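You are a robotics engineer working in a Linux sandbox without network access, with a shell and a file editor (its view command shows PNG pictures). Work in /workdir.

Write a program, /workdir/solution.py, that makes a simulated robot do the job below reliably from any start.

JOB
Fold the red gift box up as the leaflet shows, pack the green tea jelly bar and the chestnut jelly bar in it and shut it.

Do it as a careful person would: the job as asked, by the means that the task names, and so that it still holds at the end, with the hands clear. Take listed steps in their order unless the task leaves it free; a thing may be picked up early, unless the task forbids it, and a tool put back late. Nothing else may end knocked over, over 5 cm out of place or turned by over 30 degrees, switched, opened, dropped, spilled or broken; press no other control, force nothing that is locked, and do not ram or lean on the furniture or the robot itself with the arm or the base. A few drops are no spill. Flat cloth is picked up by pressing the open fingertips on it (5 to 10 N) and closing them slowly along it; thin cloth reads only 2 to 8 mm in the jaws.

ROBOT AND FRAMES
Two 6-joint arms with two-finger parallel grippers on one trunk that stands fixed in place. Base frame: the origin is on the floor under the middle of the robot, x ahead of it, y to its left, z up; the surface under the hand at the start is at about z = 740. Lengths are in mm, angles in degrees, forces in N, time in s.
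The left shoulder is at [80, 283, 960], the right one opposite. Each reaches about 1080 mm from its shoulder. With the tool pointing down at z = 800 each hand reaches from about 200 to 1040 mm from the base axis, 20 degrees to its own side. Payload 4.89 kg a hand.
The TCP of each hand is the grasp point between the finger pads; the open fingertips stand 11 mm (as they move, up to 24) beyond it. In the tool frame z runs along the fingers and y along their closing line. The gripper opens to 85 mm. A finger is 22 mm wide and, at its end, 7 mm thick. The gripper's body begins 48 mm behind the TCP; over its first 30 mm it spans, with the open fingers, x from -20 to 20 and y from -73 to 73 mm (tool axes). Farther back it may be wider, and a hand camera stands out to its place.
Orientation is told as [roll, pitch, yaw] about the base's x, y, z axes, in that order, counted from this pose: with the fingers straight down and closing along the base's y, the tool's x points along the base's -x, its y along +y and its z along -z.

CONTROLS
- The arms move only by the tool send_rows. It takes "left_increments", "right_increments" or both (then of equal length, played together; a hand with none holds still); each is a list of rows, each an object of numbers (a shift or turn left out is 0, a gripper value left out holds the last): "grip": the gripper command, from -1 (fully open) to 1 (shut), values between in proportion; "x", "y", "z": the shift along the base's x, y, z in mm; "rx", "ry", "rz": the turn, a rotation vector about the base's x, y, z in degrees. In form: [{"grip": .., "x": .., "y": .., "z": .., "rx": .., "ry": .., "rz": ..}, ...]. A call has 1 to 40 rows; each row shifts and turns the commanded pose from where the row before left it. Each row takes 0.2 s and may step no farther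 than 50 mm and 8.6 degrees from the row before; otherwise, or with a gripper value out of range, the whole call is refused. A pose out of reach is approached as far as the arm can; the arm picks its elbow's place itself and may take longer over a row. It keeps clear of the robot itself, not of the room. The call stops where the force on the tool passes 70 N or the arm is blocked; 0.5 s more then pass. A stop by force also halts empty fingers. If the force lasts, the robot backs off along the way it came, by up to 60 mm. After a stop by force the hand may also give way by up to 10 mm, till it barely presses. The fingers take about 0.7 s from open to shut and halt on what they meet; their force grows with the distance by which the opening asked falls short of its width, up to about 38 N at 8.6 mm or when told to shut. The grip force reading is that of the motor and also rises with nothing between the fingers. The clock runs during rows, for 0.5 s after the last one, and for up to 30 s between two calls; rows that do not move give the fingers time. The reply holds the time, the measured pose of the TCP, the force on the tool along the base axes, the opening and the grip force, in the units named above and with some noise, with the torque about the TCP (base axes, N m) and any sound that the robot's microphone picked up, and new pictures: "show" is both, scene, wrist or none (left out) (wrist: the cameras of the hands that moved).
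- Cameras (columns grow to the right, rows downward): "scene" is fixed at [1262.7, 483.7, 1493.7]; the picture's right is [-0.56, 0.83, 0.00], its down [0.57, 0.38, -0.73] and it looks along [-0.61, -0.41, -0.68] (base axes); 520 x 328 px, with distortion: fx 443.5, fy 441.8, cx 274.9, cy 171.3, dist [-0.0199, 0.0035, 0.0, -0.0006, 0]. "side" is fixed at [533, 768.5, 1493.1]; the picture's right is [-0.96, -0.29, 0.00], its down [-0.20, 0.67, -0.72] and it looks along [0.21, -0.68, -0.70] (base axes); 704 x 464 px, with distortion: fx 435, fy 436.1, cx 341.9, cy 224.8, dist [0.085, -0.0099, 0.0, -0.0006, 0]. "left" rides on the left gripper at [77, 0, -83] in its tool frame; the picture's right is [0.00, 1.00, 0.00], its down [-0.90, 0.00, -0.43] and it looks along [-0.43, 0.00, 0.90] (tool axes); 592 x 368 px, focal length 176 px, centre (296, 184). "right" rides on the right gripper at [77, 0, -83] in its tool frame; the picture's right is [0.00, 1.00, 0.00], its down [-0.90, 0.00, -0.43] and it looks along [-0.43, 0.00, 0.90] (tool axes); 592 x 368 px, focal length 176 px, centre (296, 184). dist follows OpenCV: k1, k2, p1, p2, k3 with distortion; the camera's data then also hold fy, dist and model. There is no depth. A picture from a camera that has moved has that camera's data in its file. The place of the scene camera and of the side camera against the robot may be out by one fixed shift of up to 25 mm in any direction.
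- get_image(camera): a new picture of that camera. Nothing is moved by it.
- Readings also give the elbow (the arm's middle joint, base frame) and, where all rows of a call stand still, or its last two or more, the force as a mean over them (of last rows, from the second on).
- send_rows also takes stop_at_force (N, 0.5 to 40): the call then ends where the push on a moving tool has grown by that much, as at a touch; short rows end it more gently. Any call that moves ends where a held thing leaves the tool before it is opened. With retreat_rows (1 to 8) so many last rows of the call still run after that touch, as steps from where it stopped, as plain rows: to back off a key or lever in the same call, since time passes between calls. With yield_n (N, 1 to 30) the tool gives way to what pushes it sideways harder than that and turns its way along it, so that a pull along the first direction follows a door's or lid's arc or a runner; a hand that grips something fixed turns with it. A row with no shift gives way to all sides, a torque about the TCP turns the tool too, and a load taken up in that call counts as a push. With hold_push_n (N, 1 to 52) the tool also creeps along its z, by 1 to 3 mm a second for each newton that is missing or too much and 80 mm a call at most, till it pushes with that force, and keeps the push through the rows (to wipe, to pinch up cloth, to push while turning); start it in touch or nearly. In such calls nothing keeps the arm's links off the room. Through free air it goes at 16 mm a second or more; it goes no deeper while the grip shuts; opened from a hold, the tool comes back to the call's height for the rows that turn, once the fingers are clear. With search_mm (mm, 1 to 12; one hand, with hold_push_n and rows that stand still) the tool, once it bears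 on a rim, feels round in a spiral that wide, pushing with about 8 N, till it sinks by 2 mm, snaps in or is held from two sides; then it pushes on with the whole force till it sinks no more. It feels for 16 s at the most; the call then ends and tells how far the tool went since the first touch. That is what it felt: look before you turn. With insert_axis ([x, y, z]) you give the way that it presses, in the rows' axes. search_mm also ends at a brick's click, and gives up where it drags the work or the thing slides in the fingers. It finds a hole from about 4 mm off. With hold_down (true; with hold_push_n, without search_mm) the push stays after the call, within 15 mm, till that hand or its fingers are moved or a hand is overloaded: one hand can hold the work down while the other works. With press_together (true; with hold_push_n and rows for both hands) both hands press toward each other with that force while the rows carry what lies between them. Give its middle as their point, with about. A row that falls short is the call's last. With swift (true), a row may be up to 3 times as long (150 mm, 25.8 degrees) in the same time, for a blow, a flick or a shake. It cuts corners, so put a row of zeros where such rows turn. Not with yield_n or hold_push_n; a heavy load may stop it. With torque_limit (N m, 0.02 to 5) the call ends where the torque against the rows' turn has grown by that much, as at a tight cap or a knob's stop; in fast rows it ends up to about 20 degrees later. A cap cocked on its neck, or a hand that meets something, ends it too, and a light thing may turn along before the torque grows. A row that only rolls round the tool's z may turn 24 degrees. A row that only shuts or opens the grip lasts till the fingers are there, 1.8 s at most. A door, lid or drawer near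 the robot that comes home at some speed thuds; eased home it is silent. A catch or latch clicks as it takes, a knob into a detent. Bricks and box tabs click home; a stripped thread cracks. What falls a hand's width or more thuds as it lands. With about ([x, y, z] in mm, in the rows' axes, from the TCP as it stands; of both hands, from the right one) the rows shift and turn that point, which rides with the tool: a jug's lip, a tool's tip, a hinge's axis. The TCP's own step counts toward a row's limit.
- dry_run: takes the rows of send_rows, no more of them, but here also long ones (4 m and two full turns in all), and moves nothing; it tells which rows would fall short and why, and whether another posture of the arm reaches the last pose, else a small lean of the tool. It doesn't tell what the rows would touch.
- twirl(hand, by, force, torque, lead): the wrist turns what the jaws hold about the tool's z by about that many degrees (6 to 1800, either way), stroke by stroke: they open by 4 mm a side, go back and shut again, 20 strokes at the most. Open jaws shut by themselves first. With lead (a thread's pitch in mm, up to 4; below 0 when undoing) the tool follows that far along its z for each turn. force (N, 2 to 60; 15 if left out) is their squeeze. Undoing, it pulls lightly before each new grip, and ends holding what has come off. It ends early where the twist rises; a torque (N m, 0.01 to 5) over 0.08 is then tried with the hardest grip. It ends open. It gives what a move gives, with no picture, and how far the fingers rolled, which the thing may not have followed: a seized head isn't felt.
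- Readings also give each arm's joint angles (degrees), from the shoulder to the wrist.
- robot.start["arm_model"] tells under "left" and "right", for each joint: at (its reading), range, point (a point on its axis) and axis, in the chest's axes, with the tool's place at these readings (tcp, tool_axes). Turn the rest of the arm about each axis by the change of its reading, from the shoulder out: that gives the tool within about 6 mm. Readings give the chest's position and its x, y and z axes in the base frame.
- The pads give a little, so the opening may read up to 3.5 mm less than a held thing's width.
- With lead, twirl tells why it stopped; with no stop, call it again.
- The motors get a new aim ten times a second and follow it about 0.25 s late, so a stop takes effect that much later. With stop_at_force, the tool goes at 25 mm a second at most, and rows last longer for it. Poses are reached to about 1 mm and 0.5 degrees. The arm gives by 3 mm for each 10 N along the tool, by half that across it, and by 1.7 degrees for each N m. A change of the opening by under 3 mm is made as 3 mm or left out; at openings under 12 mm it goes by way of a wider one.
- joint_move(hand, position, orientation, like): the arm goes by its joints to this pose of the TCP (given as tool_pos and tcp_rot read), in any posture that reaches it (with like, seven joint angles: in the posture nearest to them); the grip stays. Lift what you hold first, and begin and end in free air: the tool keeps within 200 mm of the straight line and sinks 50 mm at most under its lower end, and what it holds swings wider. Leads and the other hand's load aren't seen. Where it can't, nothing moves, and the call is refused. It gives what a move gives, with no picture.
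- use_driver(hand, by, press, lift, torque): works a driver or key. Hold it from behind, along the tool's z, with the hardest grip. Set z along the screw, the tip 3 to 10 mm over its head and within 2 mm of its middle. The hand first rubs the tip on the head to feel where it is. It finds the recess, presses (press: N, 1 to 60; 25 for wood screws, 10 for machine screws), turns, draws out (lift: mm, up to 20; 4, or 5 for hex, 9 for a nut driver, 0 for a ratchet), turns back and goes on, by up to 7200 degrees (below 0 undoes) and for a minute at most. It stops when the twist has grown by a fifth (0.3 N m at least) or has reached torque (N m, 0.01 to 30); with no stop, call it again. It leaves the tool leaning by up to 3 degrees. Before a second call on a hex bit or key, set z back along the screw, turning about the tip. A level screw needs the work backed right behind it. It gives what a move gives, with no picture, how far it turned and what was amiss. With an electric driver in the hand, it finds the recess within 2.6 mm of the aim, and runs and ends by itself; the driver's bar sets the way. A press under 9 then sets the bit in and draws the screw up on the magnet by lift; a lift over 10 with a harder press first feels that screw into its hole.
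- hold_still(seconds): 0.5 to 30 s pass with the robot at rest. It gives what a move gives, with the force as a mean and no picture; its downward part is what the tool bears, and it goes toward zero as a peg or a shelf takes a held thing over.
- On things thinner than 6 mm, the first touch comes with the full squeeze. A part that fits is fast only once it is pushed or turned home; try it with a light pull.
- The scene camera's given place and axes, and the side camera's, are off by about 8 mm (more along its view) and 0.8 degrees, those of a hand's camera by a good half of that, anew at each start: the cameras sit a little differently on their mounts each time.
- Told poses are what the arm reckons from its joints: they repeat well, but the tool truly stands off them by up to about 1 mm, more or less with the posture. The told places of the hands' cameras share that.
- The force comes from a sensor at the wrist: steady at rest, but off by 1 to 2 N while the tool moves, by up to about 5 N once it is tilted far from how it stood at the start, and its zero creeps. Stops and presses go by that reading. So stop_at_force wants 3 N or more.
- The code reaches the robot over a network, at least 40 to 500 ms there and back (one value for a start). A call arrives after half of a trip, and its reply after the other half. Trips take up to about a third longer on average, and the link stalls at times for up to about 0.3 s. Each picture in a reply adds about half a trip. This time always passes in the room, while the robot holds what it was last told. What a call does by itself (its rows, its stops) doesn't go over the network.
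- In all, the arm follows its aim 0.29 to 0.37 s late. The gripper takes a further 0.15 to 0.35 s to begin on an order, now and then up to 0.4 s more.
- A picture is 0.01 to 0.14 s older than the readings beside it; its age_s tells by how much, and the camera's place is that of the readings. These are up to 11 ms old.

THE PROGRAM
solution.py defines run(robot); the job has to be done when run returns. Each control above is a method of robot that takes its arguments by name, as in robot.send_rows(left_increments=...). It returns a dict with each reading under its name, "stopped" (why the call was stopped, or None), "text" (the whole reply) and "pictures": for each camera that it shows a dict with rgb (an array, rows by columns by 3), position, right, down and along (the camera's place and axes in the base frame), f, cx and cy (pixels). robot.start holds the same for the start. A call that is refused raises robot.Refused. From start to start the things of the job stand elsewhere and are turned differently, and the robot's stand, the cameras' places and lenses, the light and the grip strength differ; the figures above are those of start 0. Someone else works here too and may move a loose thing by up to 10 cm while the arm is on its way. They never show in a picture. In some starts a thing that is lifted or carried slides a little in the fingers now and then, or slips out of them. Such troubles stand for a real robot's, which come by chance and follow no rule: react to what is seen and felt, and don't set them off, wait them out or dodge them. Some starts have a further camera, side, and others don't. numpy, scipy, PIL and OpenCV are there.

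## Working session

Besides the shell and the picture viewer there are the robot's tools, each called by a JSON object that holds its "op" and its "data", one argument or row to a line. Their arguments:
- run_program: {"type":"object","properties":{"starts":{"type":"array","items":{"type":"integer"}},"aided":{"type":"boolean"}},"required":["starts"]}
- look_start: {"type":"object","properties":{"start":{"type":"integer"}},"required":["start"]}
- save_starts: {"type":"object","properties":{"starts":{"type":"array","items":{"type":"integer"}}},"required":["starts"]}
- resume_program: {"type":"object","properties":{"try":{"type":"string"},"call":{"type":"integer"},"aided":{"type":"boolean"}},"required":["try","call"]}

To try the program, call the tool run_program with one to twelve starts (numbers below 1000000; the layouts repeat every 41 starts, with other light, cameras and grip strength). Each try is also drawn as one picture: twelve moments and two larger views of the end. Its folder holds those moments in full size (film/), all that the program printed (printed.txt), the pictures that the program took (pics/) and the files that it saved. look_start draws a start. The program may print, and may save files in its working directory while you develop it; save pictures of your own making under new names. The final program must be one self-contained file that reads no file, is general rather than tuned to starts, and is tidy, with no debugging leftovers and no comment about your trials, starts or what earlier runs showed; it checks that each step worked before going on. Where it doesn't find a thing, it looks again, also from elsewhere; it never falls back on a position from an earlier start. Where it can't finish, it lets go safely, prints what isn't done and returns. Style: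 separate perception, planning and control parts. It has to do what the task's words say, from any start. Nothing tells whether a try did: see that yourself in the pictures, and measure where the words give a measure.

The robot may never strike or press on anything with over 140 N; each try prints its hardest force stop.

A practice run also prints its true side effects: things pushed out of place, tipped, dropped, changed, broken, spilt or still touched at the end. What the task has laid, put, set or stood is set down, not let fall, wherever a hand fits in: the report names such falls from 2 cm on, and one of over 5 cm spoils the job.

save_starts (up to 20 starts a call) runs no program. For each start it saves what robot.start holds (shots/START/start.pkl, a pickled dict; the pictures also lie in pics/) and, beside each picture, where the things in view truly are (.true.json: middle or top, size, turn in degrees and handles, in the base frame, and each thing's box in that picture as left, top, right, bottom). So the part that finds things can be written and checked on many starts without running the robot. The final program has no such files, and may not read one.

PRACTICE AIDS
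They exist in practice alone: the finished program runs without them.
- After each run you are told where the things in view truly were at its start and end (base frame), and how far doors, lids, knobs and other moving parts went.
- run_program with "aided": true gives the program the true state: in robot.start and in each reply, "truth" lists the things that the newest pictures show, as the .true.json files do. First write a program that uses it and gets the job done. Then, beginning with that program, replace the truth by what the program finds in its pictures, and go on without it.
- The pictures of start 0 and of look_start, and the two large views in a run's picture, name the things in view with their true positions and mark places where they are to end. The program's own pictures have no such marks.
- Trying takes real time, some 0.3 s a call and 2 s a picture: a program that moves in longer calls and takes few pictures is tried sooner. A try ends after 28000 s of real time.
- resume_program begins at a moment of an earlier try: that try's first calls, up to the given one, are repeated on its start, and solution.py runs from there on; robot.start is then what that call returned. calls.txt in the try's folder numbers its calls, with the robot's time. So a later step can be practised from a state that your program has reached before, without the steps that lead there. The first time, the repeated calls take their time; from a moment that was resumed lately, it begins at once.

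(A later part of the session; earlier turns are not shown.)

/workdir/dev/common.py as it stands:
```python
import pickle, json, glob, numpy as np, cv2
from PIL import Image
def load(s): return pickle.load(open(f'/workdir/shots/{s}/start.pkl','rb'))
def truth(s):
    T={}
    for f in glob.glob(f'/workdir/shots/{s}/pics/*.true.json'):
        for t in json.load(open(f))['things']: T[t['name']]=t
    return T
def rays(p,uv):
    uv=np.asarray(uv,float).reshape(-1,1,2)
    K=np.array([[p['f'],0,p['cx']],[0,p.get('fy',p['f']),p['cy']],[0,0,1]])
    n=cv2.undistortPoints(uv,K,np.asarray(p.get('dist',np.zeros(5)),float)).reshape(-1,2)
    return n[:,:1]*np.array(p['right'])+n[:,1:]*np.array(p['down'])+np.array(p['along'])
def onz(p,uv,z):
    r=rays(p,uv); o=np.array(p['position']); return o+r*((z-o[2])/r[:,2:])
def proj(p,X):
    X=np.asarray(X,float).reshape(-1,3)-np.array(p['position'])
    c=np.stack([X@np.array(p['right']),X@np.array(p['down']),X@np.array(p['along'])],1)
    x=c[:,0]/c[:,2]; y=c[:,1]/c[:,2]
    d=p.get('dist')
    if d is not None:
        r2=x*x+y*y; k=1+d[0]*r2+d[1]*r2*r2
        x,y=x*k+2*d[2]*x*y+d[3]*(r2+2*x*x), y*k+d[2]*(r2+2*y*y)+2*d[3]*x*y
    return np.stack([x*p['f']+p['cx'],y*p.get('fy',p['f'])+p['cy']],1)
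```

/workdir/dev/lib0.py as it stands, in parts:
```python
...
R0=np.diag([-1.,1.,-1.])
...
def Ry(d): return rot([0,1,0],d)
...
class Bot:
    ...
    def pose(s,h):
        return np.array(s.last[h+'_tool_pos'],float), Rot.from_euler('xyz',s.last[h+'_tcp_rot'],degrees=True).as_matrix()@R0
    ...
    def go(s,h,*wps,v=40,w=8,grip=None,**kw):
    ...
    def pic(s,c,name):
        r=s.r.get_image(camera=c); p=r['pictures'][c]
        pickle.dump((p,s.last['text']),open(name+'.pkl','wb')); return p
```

```bash
cd /workdir/runs/003_start0; ls . pics film; head -12 printed.txt; head -20 calls.txt; python3 -c "
import pickle,numpy as np,cv2
from PIL import Image
ims=[pickle.load(open(f'leaf{k}.pkl','rb'))[0]['rgb'] for k in range(12)]
Image.fromarray(np.vstack([np.hstack(ims[i*3:i*3+3]) for i in range(4)])).save('/workdir/dev/m1.png')
ims=[pickle.load(open(f'blank{k}.pkl','rb'))[0]['rgb'] for k in range(8)]
Image.fromarray(np.vstack([np.hstack(ims[i*2:i*2+2]) for i in range(4)])).save('/workdir/dev/m2.png')
for k in range(1,7): print(pickle.load(open(f'leaf{k}.pkl','rb'))[1][:200])
"
```

```text
.:
blank0.pkl
blank1.pkl
blank2.pkl
blank3.pkl
blank4.pkl
blank5.pkl
blank6.pkl
blank7.pkl
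calls.txt
film
film.png
leaf0.pkl
leaf1.pkl
leaf10.pkl
leaf11.pkl
leaf2.pkl
leaf3.pkl
leaf4.pkl
leaf5.pkl
leaf6.pkl
leaf7.pkl
leaf8.pkl
leaf9.pkl
pics
printed.txt
solution.py

film:
00_0s.png
01_6s.png
02_6s.png
03_11s.png
04_18s.png
05_18s.png
06_25s.png
07_25s.png
08_31s.png
09_37s.png
10_37s.png
11_42s.png

pics:
000_left.json
000_left.png
000_right.json
000_right.png
000_scene.json
000_scene.png
000_side.json
000_side.png
003_right.json
003_right.png
006_right.json
006_right.png
008_right.json
008_right.png
010_right.json
010_right.png
013_right.json
013_right.png
015_right.json
015_right.png
017_right.json
017_right.png
019_right.json
019_right.png
022_right.json
022_right.png
024_right.json
024_right.png
026_right.json
026_right.png
028_right.json
028_right.png
032_right.json
032_right.png
034_right.json
034_right.png
037_right.json
037_right.png
039_right.json
039_right.png
041_right.json
041_right.png
044_right.json
044_right.png
046_right.json
046_right.png
048_right.json
048_right.png
left at [ 499.1  550.  1049.5] err [-0.9  0.  -0.5] F [-0.4, -0.1, -0.2] gap 85.0 q [-33.6, -5.9, 0.0, 109.4, 103.5, 89.8, -33.6]
right at [9.5930e+02 2.0000e-01 1.0059e+03] err [-0.2  0.2  0.1] F [3.7, 0.1, -0.1] gap 85.0 q [20.3, 62.7, 0.0, 29.6, 128.2, 102.3, 16.6]
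right at [ 979.8   22.7 1001.7] err [-109.4 -117.3   13.6] F [4.5, 0.1, -0.6] gap 85.0 q [21.2, 77.1, 0.0, 1.2, 114.2, 102.8, 17.3]
right at [ 979.7  -77.8 1003. ] err [-109.5 -117.8   14.9] F [3.9, 0.1, -0.8] gap 85.0 q [14.8, 58.8, 0.0, 38.2, 134.2, 98.9, 11.7]
right at [ 979.7 -176.9 1003.1] err [-109.5 -116.9   15. ] F [3.4, 0.0, 0.3] gap 85.0 q [7.9, 52.2, 0.0, 50.9, 140.9, 94.7, 6.2]
right at [ 979.5 -267.4 1002.8] err [-109.7 -117.4   14.7] F [4.1, 0.9, 0.3] gap 85.0 q [1.3, 48.6, 0.0, 57.7, 144.4, 90.7, 1.0]
right at [ 949.8 -267.1  940.3] err [-109.3 -117.1   15.2] F [3.8, 0.6, -0.2] gap 85.0 q [1.4, 47.9, 0.0, 68.9, 155.0, 90.8, 1.1]
right at [ 949.8 -177.4  940.2] err [-109.3 -117.4   15.1] F [3.8, 0.0, -0.6] gap 85.0 q [8.2, 51.0, 0.0, 62.9, 151.6, 95.0, 6.5]
right at [949.9 -77.7 940. ] err [-109.2 -117.7   14.9] F [4.2, -0.1, -0.1] gap 85.0 q [15.3, 56.3, 0.0, 52.3, 145.7, 99.4, 12.2]
right at [949.8  22.8 939.9] err [-109.3 -117.2   14.8] F [3.8, 0.3, 0.2] gap 85.0 q [21.9, 65.0, 0.0, 34.9, 135.9, 103.3, 17.5]
right at [910.4  22.6 892.9] err [-109.4 -117.4   15.4] F [4.1, 0.1, -0.1] gap 85.0 q [22.9, 60.9, 0.0, 50.3, 147.3, 103.8, 18.4]
right at [910.6 -77.3 892.1] err [-109.2 -117.3   14.6] F [4.0, 0.5, -0.3] gap 85.0 q [16.1, 54.1, 0.0, 64.4, 155.6, 99.7, 12.8]
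1 2.0 s send_rows
2 4.8 s send_rows
3 4.9 s get_image
4 6.1 s send_rows
5 6.2 s get_image
6 7.9 s send_rows
7 8.1 s get_image
8 9.6 s send_rows
9 9.7 s get_image
10 11.3 s send_rows
11 11.4 s get_image
12 12.7 s send_rows
13 12.9 s get_image
14 14.4 s send_rows
15 14.5 s get_image
16 16.0 s send_rows
17 16.2 s get_image
18 17.7 s send_rows
19 17.8 s get_image
20 19.1 s send_rows
clock: 6.1
left_tool_pos: [499.6, 549.8, 1049.5]
left_tcp_rot: [0.0, 0.0, 0.0]
left_wrist_force: [0.0, 0.0, 0.0]
left_moment: [0.0, -0.01, 0.0]
left_finger_gap: 85.0
left_grip_force: 0.0
left_joint an
clock: 7.9
left_tool_pos: [499.6, 549.8, 1049.9]
left_tcp_rot: [0.0, 0.0, 0.0]
left_wrist_force: [-0.1, 0.3, -0.1]
left_moment: [-0.04, -0.01, -0.01]
left_finger_gap: 85.0
left_grip_force: 0.1
left_jo
clock: 9.6
left_tool_pos: [499.5, 549.7, 1050.0]
left_tcp_rot: [0.0, 0.0, 0.0]
left_wrist_force: [-0.2, 0.1, 0.0]
left_moment: [-0.02, -0.02, -0.01]
left_finger_gap: 85.0
left_grip_force: 0.0
left_joi
clock: 11.3
left_tool_pos: [499.5, 549.7, 1049.9]
left_tcp_rot: [0.0, 0.0, 0.0]
left_wrist_force: [-0.3, 0.2, 0.2]
left_moment: [-0.03, -0.05, -0.01]
left_finger_gap: 85.0
left_grip_force: 0.0
left_jo
clock: 12.7
left_tool_pos: [499.4, 549.9, 1049.9]
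left_tcp_rot: [0.0, 0.0, 0.0]
left_wrist_force: [-0.3, 0.1, 0.1]
left_moment: [-0.01, -0.04, -0.01]
left_finger_gap: 85.0
left_grip_force: 0.1
left_jo
clock: 14.4
left_tool_pos: [499.3, 550.1, 1049.8]
left_tcp_rot: [0.0, 0.0, 0.0]
left_wrist_force: [-0.1, 0.3, -0.1]
left_moment: [-0.04, -0.03, 0.0]
left_finger_gap: 85.0
left_grip_force: 0.1
left_joi
```

View /workdir/dev/m1.png

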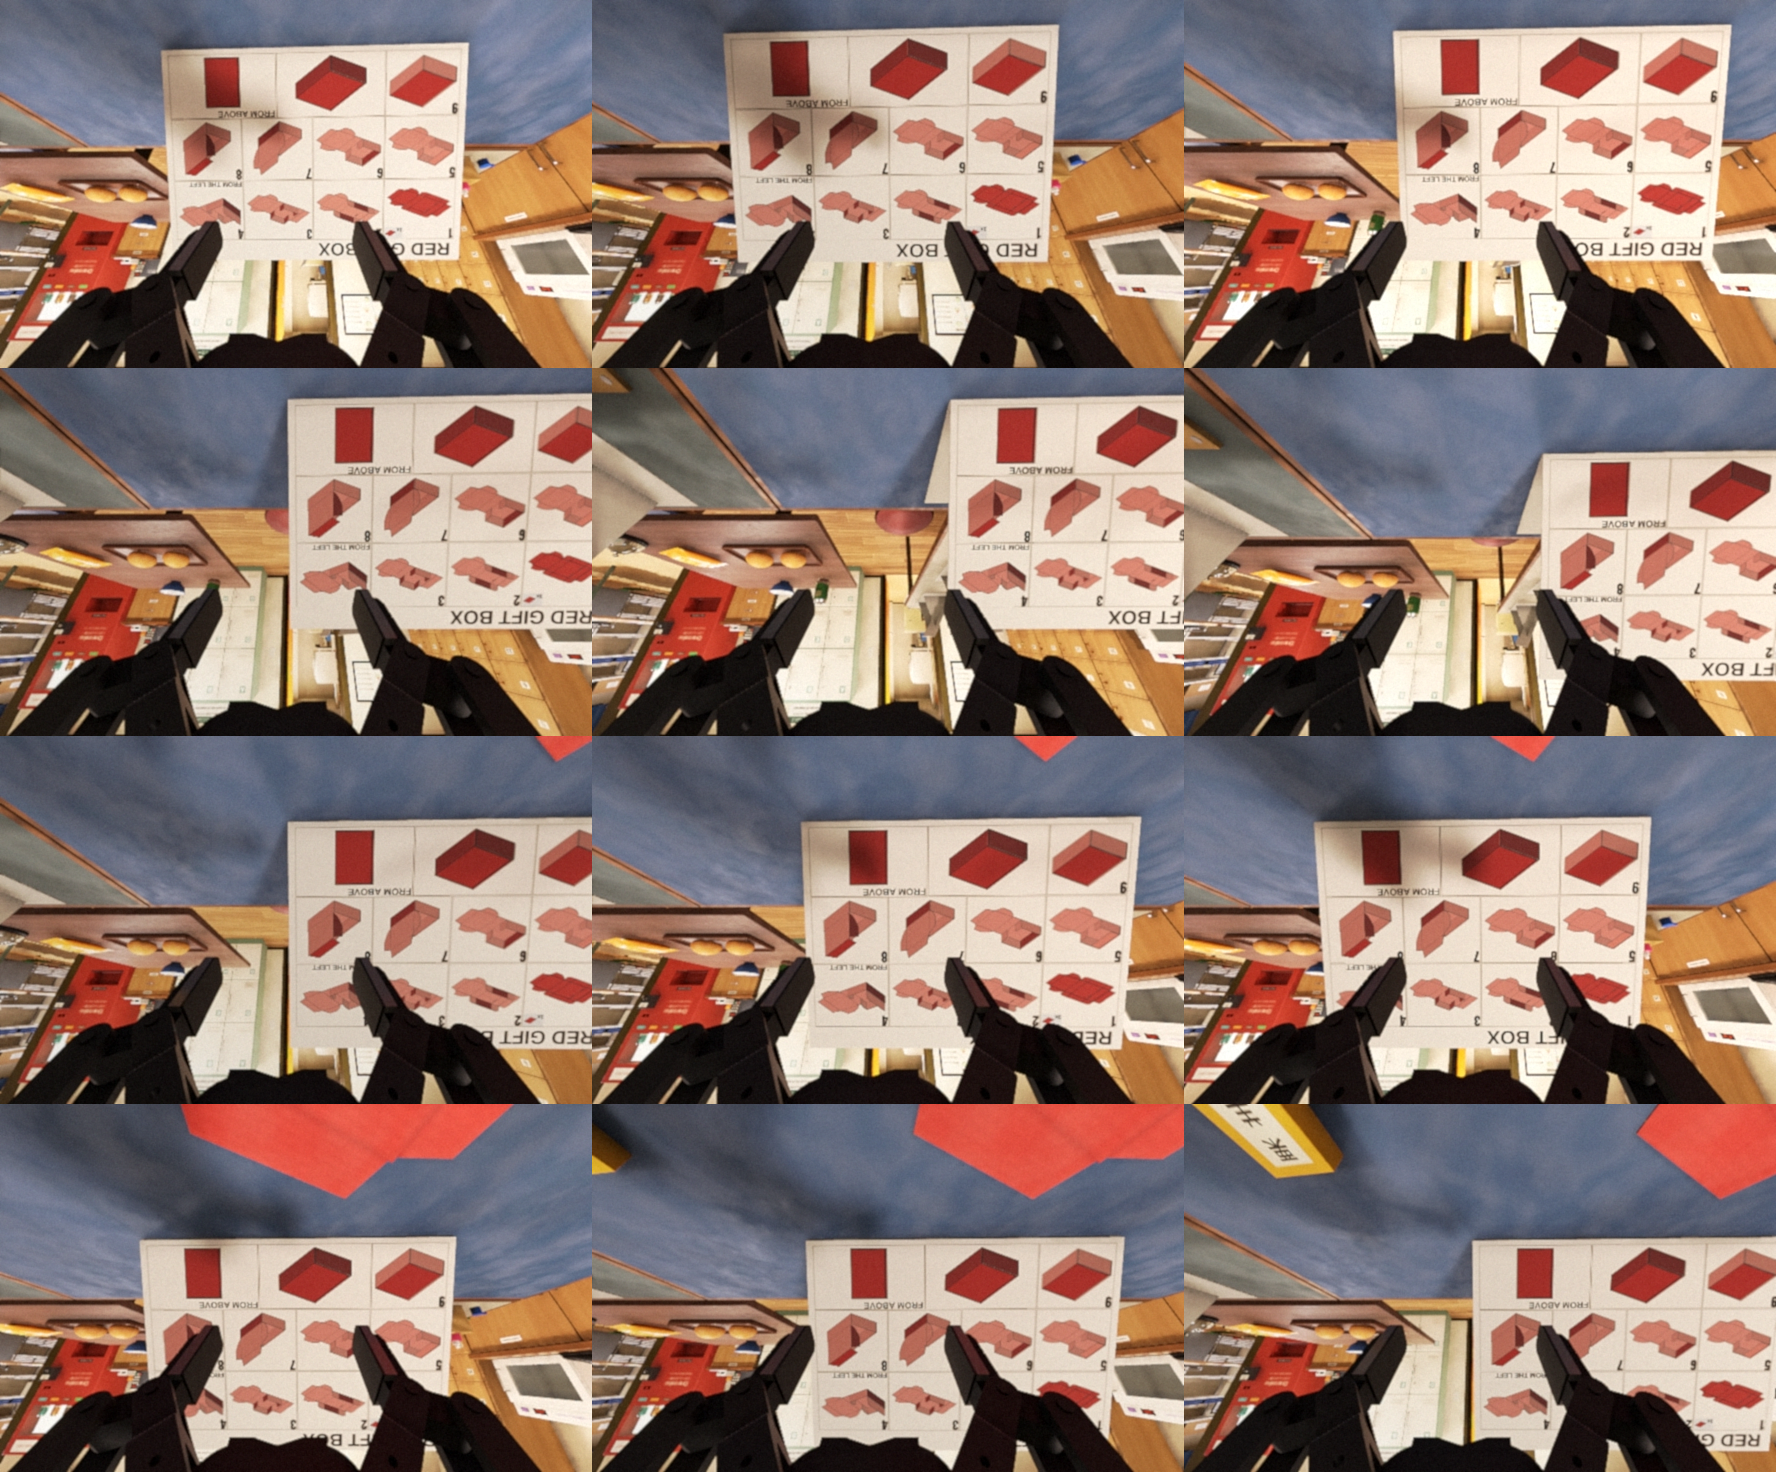

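```bash
cd /workdir; python3 -c "
import sys; sys.path.insert(0,'dev')
from common import *
S=load(3); p=S['pictures']['side']
print(onz(p,[(130,836-464),(222,638-464)],741))
Image.fromarray(p['rgb']).save('dev/m1.png')
S=load(8); p=S['pictures']['side']
Image.fromarray(p['rgb']).save('dev/m1.png')
"
cat dev/lib0.py > solution.py; cat >> solution.py <<'E'
def run(robot):
    b=Bot(robot)
    b.go('right',([500,-550,1050],R0))
    k=0
    # leaflet, start 8: foot x~915, y 180..-265
    R=Ry(-50)@R0
    n=np.array([-0.9,0,0.43]); up=np.array([0.43,0,0.9])
    for (s_,y,d) in [(250,-40,200),(260,130,135),(260,20,135),(260,-90,135),(260,-200,135),(190,-200,135),(190,-90,135),(190,20,135),(190,130,135),(130,130,150),(130,20,150),(130,-90,150)]:
        cam=np.array([915,y,741])+up*s_+n*d
        if k==0: b.go('left',([700,100,1050],R))
        b.go('left',(cam-R@np.array([77,0,-83]),R))
        b.cmd['left']=b.pose('left')
        b.pic('left',f'leaf{k}'); k+=1
    b.go('left',([700,0,1000],R0))
    k=0
    R=Ry(22)@R0
    for cam in [(620,-60,1040),(470,-60,920),(620,-60,920),(770,-60,920),(490,40,880),(490,-160,880),(680,40,880),(680,-160,880)]:
        b.go('left',(np.array(cam)-R@np.array([77,0,-83]),R))
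        b.pic('left',f'blank{k}'); k+=1
    print(b.last['text'])
E
```

```text
[[ 923.11464202  234.47609832  741.        ]
 [ 803.93571124 -202.81404379  741.        ]]
```

{"op": "run_program", "data": {
  "starts": [8],
  "aided": true
}}

```text
start 8: the program ran to its end; ended at 44 s after 43 calls; force stops 0; side effects: none; picture: runs/004_start8/film.png
truly, at the start (base frame, mm): red gift box middle [569.0, -59.0, 741.0], turned -92.0 degrees; green tea jelly bar middle [668.0, 280.0, 751.0], turned -47.0 degrees; red gift box inside top [570.0, -59.0, 742.0], turned -92.0 degrees; chestnut jelly bar middle [671.0, -312.0, 751.0], turned 141.0 degrees; red gift box right back ear middle [655.0, -179.0, 741.0], turned to 0.0 degrees (shut 90.0, open 0.0); red gift box right side middle [565.0, -176.0, 741.0], turned to -0.0 degrees (shut 90.0, open 0.0); red gift box left side middle [572.0, 58.0, 741.0], turned to -0.0 degrees (shut 90.0, open 0.0); red gift box left back ear middle [662.0, 55.0, 741.0], turned to 0.0 degrees (shut 90.0, open 0.0); red gift box right lid wing middle [746.0, -172.0, 741.0], turned to 0.0 degrees (shut 90.0, open 0.0); red gift box left front ear middle [481.0, 60.0, 741.0], turned to -0.0 degrees (shut 90.0, open 0.0); red gift box right front ear middle [474.0, -173.0, 741.0], turned to -0.0 degrees (shut 90.0, open 0.0); red gift box left lid wing middle [753.0, 42.0, 741.0], turned to 0.0 degrees (shut 90.0, open 0.0); red gift box back wall middle [659.0, -62.0, 741.0], turned to -0.0 degrees (shut 90.0, open 0.0); red gift box lid middle [746.0, -65.0, 741.0], turned to 0.0 degrees (shut 90.0, open 0.0); red gift box front wall middle [478.0, -57.0, 741.0], turned to -0.0 degrees (shut 90.0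, open 0.0); red gift box wall top middle [450.0, -56.0, 741.0], turned to -0.0 degrees (shut 90.0, open 0.0)
truly, at the end (base frame, mm): red gift box middle [569.0, -59.0, 741.0], turned -92.0 degrees; green tea jelly bar middle [668.0, 280.0, 751.0], turned -47.0 degrees; red gift box inside top [570.0, -59.0, 742.0], turned -92.0 degrees; chestnut jelly bar middle [671.0, -312.0, 751.0], turned 141.0 degrees; red gift box right back ear middle [655.0, -179.0, 741.0], turned to 0.0 degrees (shut 90.0, open 0.0); red gift box right lid wing middle [746.0, -172.0, 741.0], turned to 0.0 degrees (shut 90.0, open 0.0); red gift box right side middle [565.0, -176.0, 741.0], turned to -0.0 degrees (shut 90.0, open 0.0); red gift box back wall middle [659.0, -62.0, 741.0], turned to -0.0 degrees (shut 90.0, open 0.0); red gift box lid middle [746.0, -65.0, 741.0], turned to 0.0 degrees (shut 90.0, open 0.0); red gift box right front ear middle [474.0, -173.0, 741.0], turned to -0.0 degrees (shut 90.0, open 0.0); red gift box lid flap middle [829.0, -67.0, 741.0], turned to -0.0 degrees (shut 90.0, open 0.0); red gift box front wall middle [478.0, -57.0, 741.0], turned to -0.0 degrees (shut 90.0, open 0.0); red gift box left back ear middle [662.0, 55.0, 741.0], turned to 0.0 degrees (shut 90.0, open 0.0); red gift box left lid wing middle [753.0, 42.0, 741.0], turned to 0.0 degrees (shut 90.0, open 0.0); red gift box wall top middle [450.0, -56.0, 741.0], turned to -0.0 degrees (shut 90.0, open 0.0); red gift box left side middle [572.0, 58.0, 741.0], turned to -0.0 degrees (shut 90.0, open 0.0)
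truly, parts that move: red gift box right back ear turns from 90 (shut) to 0 (open) degrees: 0 at the start, 0 to 0 on the way, 0 at the end; red gift box right side turns from 90 (shut) to 0 (open) degrees: -0 at the start, -0 to -0 on the way, -0 at the end; red gift box left side turns from 90 (shut) to 0 (open) degrees: -0 at the start, -0 to -0 on the way, -0 at the end; red gift box left back ear turns from 90 (shut) to 0 (open) degrees: 0 at the start, 0 to 0 on the way, 0 at the end; red gift box right lid wing turns from 90 (shut) to 0 (open) degrees: 0 at the start, 0 to 0 on the way, 0 at the end; red gift box left front ear turns from 90 (shut) to 0 (open) degrees: -0 at the start, -0 to -0 on the way, -0 at the end; red gift box right front ear turns from 90 (shut) to 0 (open) degrees: -0 at the start, -0 to -0 on the way, -0 at the end; red gift box left lid wing turns from 90 (shut) to 0 (open) degrees: 0 at the start, 0 to 0 on the way, 0 at the end
t at [988.9  19.6 975.3] err [ 0.6 -0.4 -0.4] F [0.1, -0.2, 1.2] gap 85.3 q [19.1, 64.8, 0.0, 37.8, 151.1, 104.5, 12.6]
left at [988.  129.8 975.9] err [-0.3 -0.2  0.2] F [0.2, -0.3, 1.2] gap 85.3 q [11.6, 56.5, 0.0, 54.5, 160.5, 98.7, 7.6]
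left at [949.9 130.4 928.2] err [0.9 0.4 0.1] F [0.5, 0.0, 1.5] gap 85.3 q [12.3, 54.7, 0.0, 65.9, 170.2, 99.6, 7.6]
left at [948.6  20.7 928.1] err [-0.4  0.7 -0. ] F [0.2, 0.1, 1.2] gap 85.3 q [20.1, 61.0, 0.0, 52.3, 161.1, 105.4, 13.7]
left at [948.4 -90.1 928. ] err [-0.6 -0.1 -0.1] F [0.6, 0.4, 1.1] gap 85.3 q [27.1, 72.5, 0.0, 28.8, 147.9, 110.6, 18.1]
left at [7.000e+02 4.000e-01 9.998e+02] err [ 0.   0.4 -0.2] F [0.4, 1.0, 0.0] gap 85.3 q [23.1, 38.1, 0.0, 59.9, 98.6, 89.9, 23.3]
left at [660.1 -59.7 934.4] err [-0.2  0.3  0.2] F [-0.2, -0.4, -0.2] gap 85.3 q [25.6, 53.9, 0.0, 38.6, 72.8, 80.6, 23.8]
left at [510.2 -59.4 814.3] err [-0.1  0.6  0.1] F [0.0, -0.1, -0.1] gap 85.3 q [30.8, 41.5, 0.0, 80.3, 102.9, 78.7, 28.9]
left at [660.  -59.2 813.7] err [-0.3  0.8 -0.5] F [-0.8, -0.5, -0.5] gap 85.3 q [25.5, 57.9, 0.0, 48.9, 86.8, 80.4, 23.7]
left at [748.2 -59.  813.7] err [-62.1   1.   -0.5] F [-0.2, -0.3, -0.2] gap 85.3 q [23.1, 80.6, 0.0, 3.0, 63.6, 81.3, 21.5]
left at [468.2  41.4 774.1] err [-62.1   1.4  -0.1] F [-0.3, -0.1, -0.2] gap 85.3 q [24.7, 34.3, 0.0, 100.9, 115.6, 80.7, 23.1]
left at [ 468.5 -159.4  774.5] err [-61.8   0.6   0.3] F [-0.2, -0.1, -0.6] gap 85.3 q [39.2, 49.5, 0.0, 72.4, 104.8, 76.3, 37.0]
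left at [658.   41.3 773.8] err [-62.3   1.3  -0.4] F [-0.3, -0.8, 0.1] gap 85.3 q [18.9, 52.0, 0.0, 66.5, 97.9, 82.6, 17.5]
left at [ 657.9 -159.   774.3] err [-62.4   1.    0.1] F [-0.6, -0.3, -0.1] gap 85.3 q [31.5, 72.6, 0.0, 25.7, 79.6, 78.7, 29.5]
clock: 43.7
left_tool_pos: [657.9, -159.0, 774.3]
left_tcp_rot: [-0.3, 21.7, -0.1]
left_wrist_force: [-0.6, -0.3, -0.1]
left_moment: [-0.02, -0.04, -0.02]
left_finger_gap: 85.3
left_grip_force: 0.1
left_joint angles: [31.5, 72.6, 0.0, 25.7, 79.6, 78.7, 29.5]
left_elbow: [402.0, 202.0, 1086.9]
right_tool_pos: [499.7, -550.1, 1049.5]
right_tcp_rot: [0.0, 0.0, 0.0]
right_wrist_force: [-0.1, -0.1, -0.2]
right_moment: [0.01, -0.02, 0.0]
right_finger_gap: 85.3
right_grip_force: 0.1
right_joint angles: [-33.4, -5.8, 0.0, 109.2, 103.4, 90.0, -33.4]
right_elbow: [28.0, -390.9, 1383.0]
left joints allow a turn about the tool's z of: [200.0, -140.0]
chest position: [0.1, -0.1, 960.1]
chest axes: [[1.0, -0.0001, 0.0], [0.0001, 1.0, 0.0001], [0.0, -0.0001, 1.0]]
```

```bash
cd /workdir/runs/004_start8; python3 -c "
import pickle,numpy as np,cv2
from PIL import Image
ims=[pickle.load(open(f'leaf{k}.pkl','rb'))[0]['rgb'][::-1,::-1] for k in range(12)]
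f=lambda i: cv2.resize(ims[i][90:,60:-60].copy(),None,fx=2,fy=2,interpolation=cv2.INTER_CUBIC)
Image.fromarray(np.vstack([np.hstack([f(1),f(2)]),np.hstack([f(3),f(7)]),np.hstack([f(6),f(10)])])).save('/workdir/dev/m1.png')
ims=[pickle.load(open(f'blank{k}.pkl','rb'))[0]['rgb'] for k in range(8)]
Image.fromarray(np.vstack([np.hstack(ims[i*2:i*2+2]) for i in range(4)])).save('/workdir/dev/m2.png')
"
```

```text
(no output)
```

View /workdir/dev/m1.png

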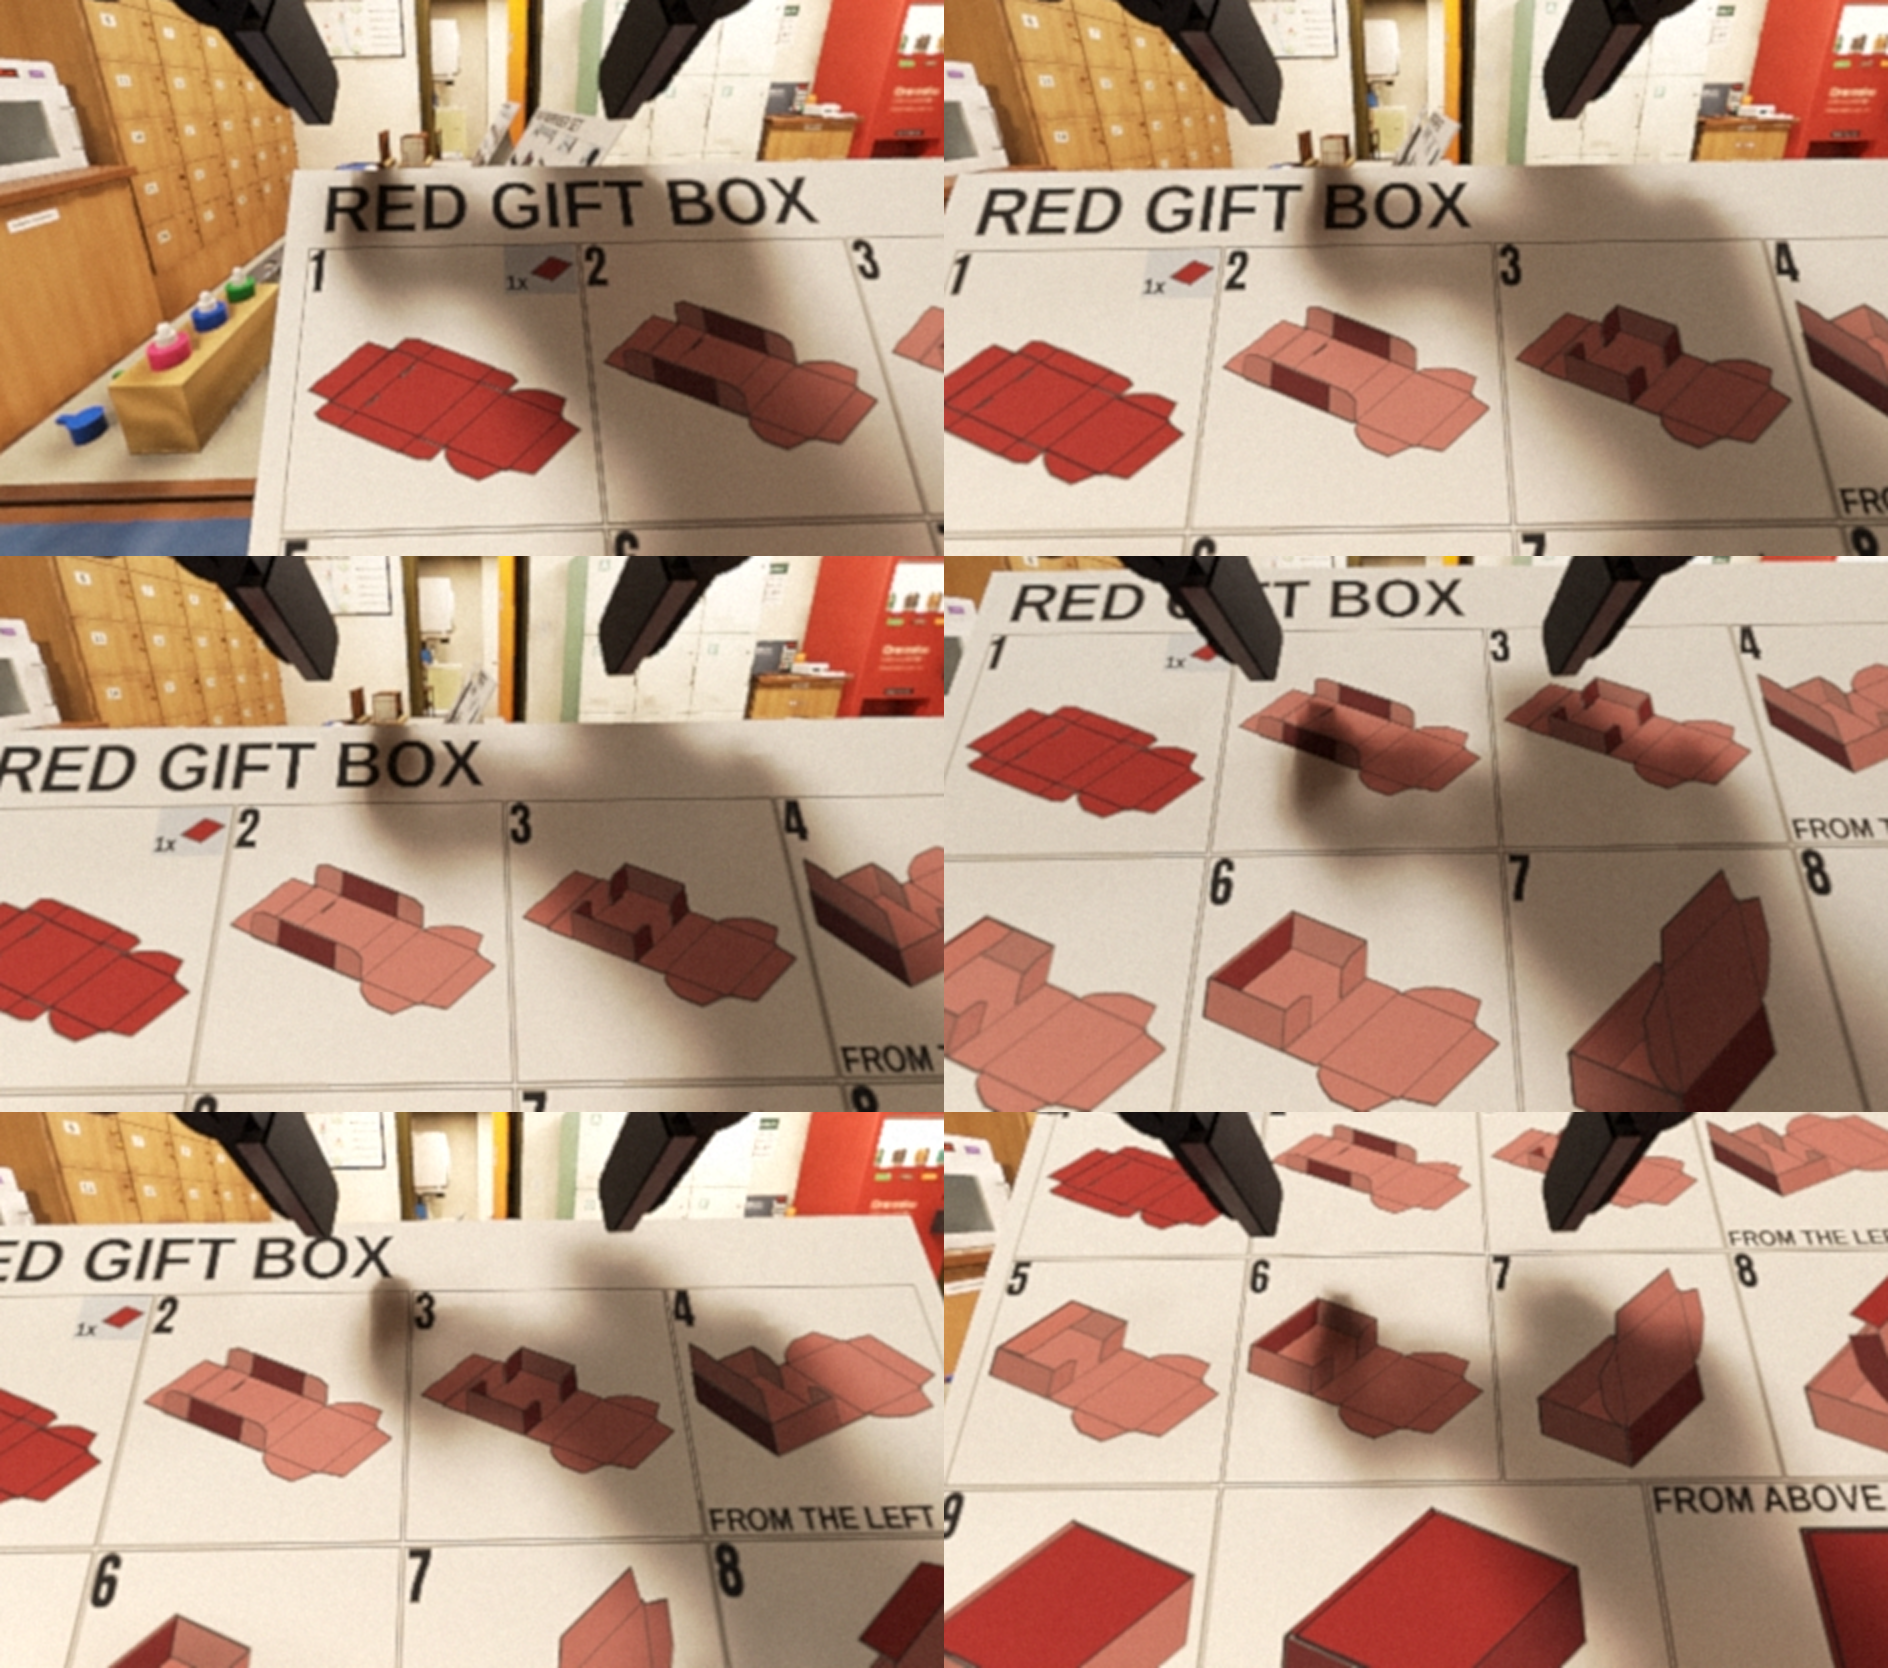

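View /workdir/dev/m2.png

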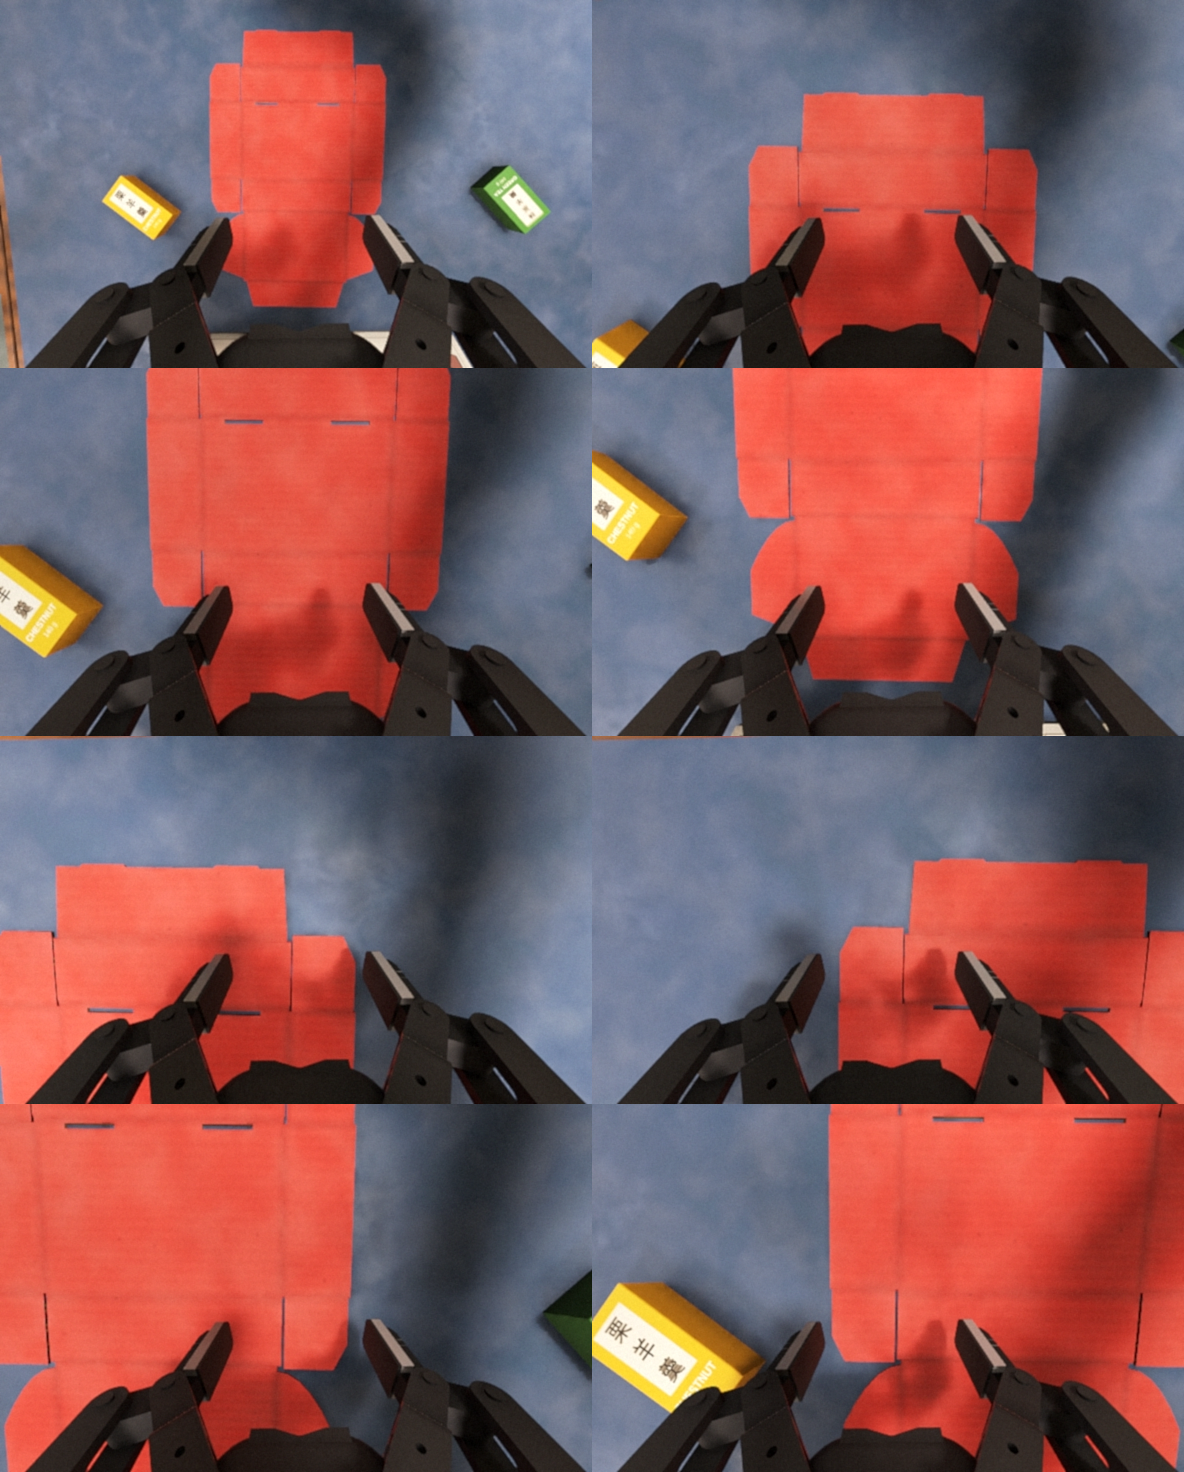

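```bash
cd /workdir/dev; cat > geo.py <<'E'
from common import *
from collections import defaultdict
D=defaultdict(list)
for s in range(40):
    T=truth(s); b=T['red gift box']; c=np.array(b['centre'][:2])
    if 'red gift box lid flap' in T and 'red gift box inner wall' in T:
        d=np.array(T['red gift box lid flap']['centre'][:2])-T['red gift box inner wall']['centre'][:2]
        ey=d/np.linalg.norm(d); ex=np.array([ey[1],-ey[0]])
    else: continue
    for n,t in T.items():
        if not n.startswith('red'): continue
        for k in ('centre','pivot','top'):
            if k in t: q=np.array(t[k][:2])-c; D[n,k].append([q@ex,q@ey,t[k][2]])
        if 'handles' in t:
            for h in t['handles']: q=np.array(h[:2])-c; D[n,'h'].append([q@ex,q@ey,h[2]])
        if 'axis' in t: q=np.array(t['axis'][:2]); D[n,'axis'].append([q@ex,q@ey,0])
for k in sorted(D): print(k,np.round(np.mean(D[k],0),2),np.round(np.std(D[k],0),1),len(D[k]))
E
python3 geo.py
cat > mosaic.py <<'E'
from common import *
T=truth(8); c=np.array([569,-59.]); a=np.radians(-91.8)
ex=np.array([np.cos(a),np.sin(a)]); ey=np.array([-ex[1],ex[0]])
S=3
us=np.arange(-160,160,1/S); vs=np.arange(300,-190,-1/S)
U,V=np.meshgrid(us,vs); P=np.concatenate([c+U[...,None]*ex+V[...,None]*ey,np.full(U.shape+(1,),741.6)],-1).reshape(-1,3)
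ims=[]
for k in (1,3):
    p=pickle.load(open(f'../runs/004_start8/blank{k}.pkl','rb'))[0]
    uv=proj(p,P).reshape(U.shape+(2,)).astype('f4')-0.5
    im=cv2.remap(p['rgb'],uv[...,0],uv[...,1],cv2.INTER_CUBIC)
    for u in range(-160,160,20): cv2.putText(im,str(u),((u+160)*S-8,12),0,.35,(255,255,0)); 
    for v in range(-180,300,20): cv2.putText(im,str(v),(0,(300-v)*S+4),0,.35,(255,255,0))
    for u in range(-160,160,10):
        for v in range(-190,300,10): cv2.circle(im,((u+160)*S,(300-v)*S),1,(255,255,0) if u%50==0 or v%50==0 else (0,0,0),-1)
    ims.append(im)
Image.fromarray(np.hstack(ims)).save('m1.png')
E
python3 mosaic.py
```

```text
('red gift box', 'centre') [  0.   0. 741.] [0. 0. 0.] 17
('red gift box back wall', 'axis') [ 1. -0.  0.] [0. 0. 0.] 17
('red gift box back wall', 'centre') [2.300e-01 9.075e+01 7.410e+02] [0.3 0.4 0. ] 17
('red gift box back wall', 'pivot') [2.600e-01 6.457e+01 7.410e+02] [0.3 0.4 0. ] 17
('red gift box front wall', 'axis') [-1.  0.  0.] [0. 0. 0.] 16
('red gift box front wall', 'centre') [ 1.800e-01 -9.061e+01  7.410e+02] [0.3 0.4 0. ] 16
('red gift box front wall', 'pivot') [ 2.700e-01 -6.448e+01  7.410e+02] [0.4 0.4 0. ] 16
('red gift box inner wall', 'axis') [-1.  0.  0.] [0. 0. 0.] 17
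('red gift box inner wall', 'centre') [ 1.9000e-01 -1.4717e+02  7.4100e+02] [0.3 0.3 0. ] 17
('red gift box inner wall', 'h') [ 1.1000e-01 -1.6484e+02  7.4100e+02] [0.4 0.4 0. ] 17
('red gift box inner wall', 'pivot') [ 9.0000e-02 -1.2143e+02  7.4100e+02] [0.3 0.3 0. ] 17
('red gift box inside', 'top') [1.70e-01 1.30e+00 7.42e+02] [0.3 0.4 0. ] 17
('red gift box left back ear', 'axis') [ 1. -0.  0.] [0. 0. 0.] 11
('red gift box left back ear', 'centre') [-116.58   89.88  741.  ] [0.4 0.2 0. ] 11
('red gift box left back ear', 'h') [-106.01  111.03  741.  ] [0.3 0.4 0. ] 11
('red gift box left back ear', 'pivot') [-117.14   62.33  741.  ] [0.3 0.4 0. ] 11
('red gift box left front ear', 'axis') [-1.  0.  0.] [0. 0. 0.] 12
('red gift box left front ear', 'centre') [-116.63  -91.45  741.  ] [0.4 0.3 0. ] 12
('red gift box left front ear', 'h') [-106.04 -114.23  741.  ] [0.4 0.4 0. ] 12
('red gift box left front ear', 'pivot') [-117.43  -62.25  741.  ] [0.4 0.3 0. ] 12
('red gift box left lid wing', 'axis') [0. 1. 0.] [0. 0. 0.] 14
('red gift box left lid wing', 'centre') [-106.99  181.16  741.  ] [0.3 0.5 0. ] 14
('red gift box left lid wing', 'h') [-124.33  194.01  741.  ] [0.4 0.4 0. ] 14
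('red gift box left lid wing', 'pivot') [-87.29 178.01 741.  ] [0.4 0.4 0. ] 14
('red gift box left side', 'axis') [0. 1. 0.] [0. 0. 0.] 13
('red gift box left side', 'centre') [-1.1695e+02 -2.0000e-02  7.4100e+02] [0.4 0.5 0. ] 13
('red gift box left side', 'pivot') [-9.084e+01  5.000e-02  7.410e+02] [0.3 0.3 0. ] 13
('red gift box lid', 'axis') [ 1. -0.  0.] [0. 0. 0.] 17
('red gift box lid', 'centre') [1.8000e-01 1.7778e+02 7.4100e+02] [0.4 0.3 0. ] 17
('red gift box lid', 'pivot') [1.2000e-01 1.1664e+02 7.4100e+02] [0.3 0.3 0. ] 17
('red gift box lid flap', 'axis') [ 1. -0.  0.] [0. 0. 0.] 17
('red gift box lid flap', 'centre') [1.9000e-01 2.6066e+02 7.4100e+02] [0.3 0.4 0. ] 17
('red gift box lid flap', 'h') [4.8000e-01 2.7559e+02 7.4100e+02] [0.3 0.4 0. ] 17
('red gift box lid flap', 'pivot') [3.0000e-01 2.3867e+02 7.4100e+02] [0.3 0.5 0. ] 17
('red gift box right back ear', 'axis') [ 1. -0.  0.] [0. 0. 0.] 12
('red gift box right back ear', 'centre') [116.98  89.9  741.  ] [0.3 0.4 0. ] 12
('red gift box right back ear', 'h') [112.69 111.15 741.  ] [0.4 0.4 0. ] 12
('red gift box right back ear', 'pivot') [117.68  62.28 741.  ] [0.4 0.4 0. ] 12
('red gift box right front ear', 'axis') [-1.  0.  0.] [0. 0. 0.] 14
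('red gift box right front ear', 'centre') [116.96 -91.47 741.  ] [0.3 0.4 0. ] 14
('red gift box right front ear', 'h') [ 112.79 -114.17  741.  ] [0.4 0.4 0. ] 14
('red gift box right front ear', 'pivot') [117.61 -62.25 741.  ] [0.2 0.3 0. ] 14
('red gift box right lid wing', 'axis') [-0. -1.  0.] [0. 0. 0.] 12
('red gift box right lid wing', 'centre') [107.29 181.02 741.  ] [0.5 0.4 0. ] 12
('red gift box right lid wing', 'h') [124.73 193.81 741.  ] [0.4 0.4 0. ] 12
('red gift box right lid wing', 'pivot') [ 87.84 178.1  741.  ] [0.4 0.3 0. ] 12
('red gift box right side', 'axis') [-0. -1.  0.] [0. 0. 0.] 12
('red gift box right side', 'centre') [ 1.1732e+02 -1.4000e-01  7.4100e+02] [0.4 0.3 0. ] 12
('red gift box right side', 'pivot') [9.117e+01 4.000e-02 7.410e+02] [0.3 0.4 0. ] 12
('red gift box wall top', 'axis') [-1.  0.  0.] [0. 0. 0.] 17
('red gift box wall top', 'centre') [ 1.600e-01 -1.192e+02  7.410e+02] [0.4 0.4 0. ] 17
('red gift box wall top', 'pivot') [ 2.9000e-01 -1.1648e+02  7.4100e+02] [0.4 0.4 0. ] 17
```

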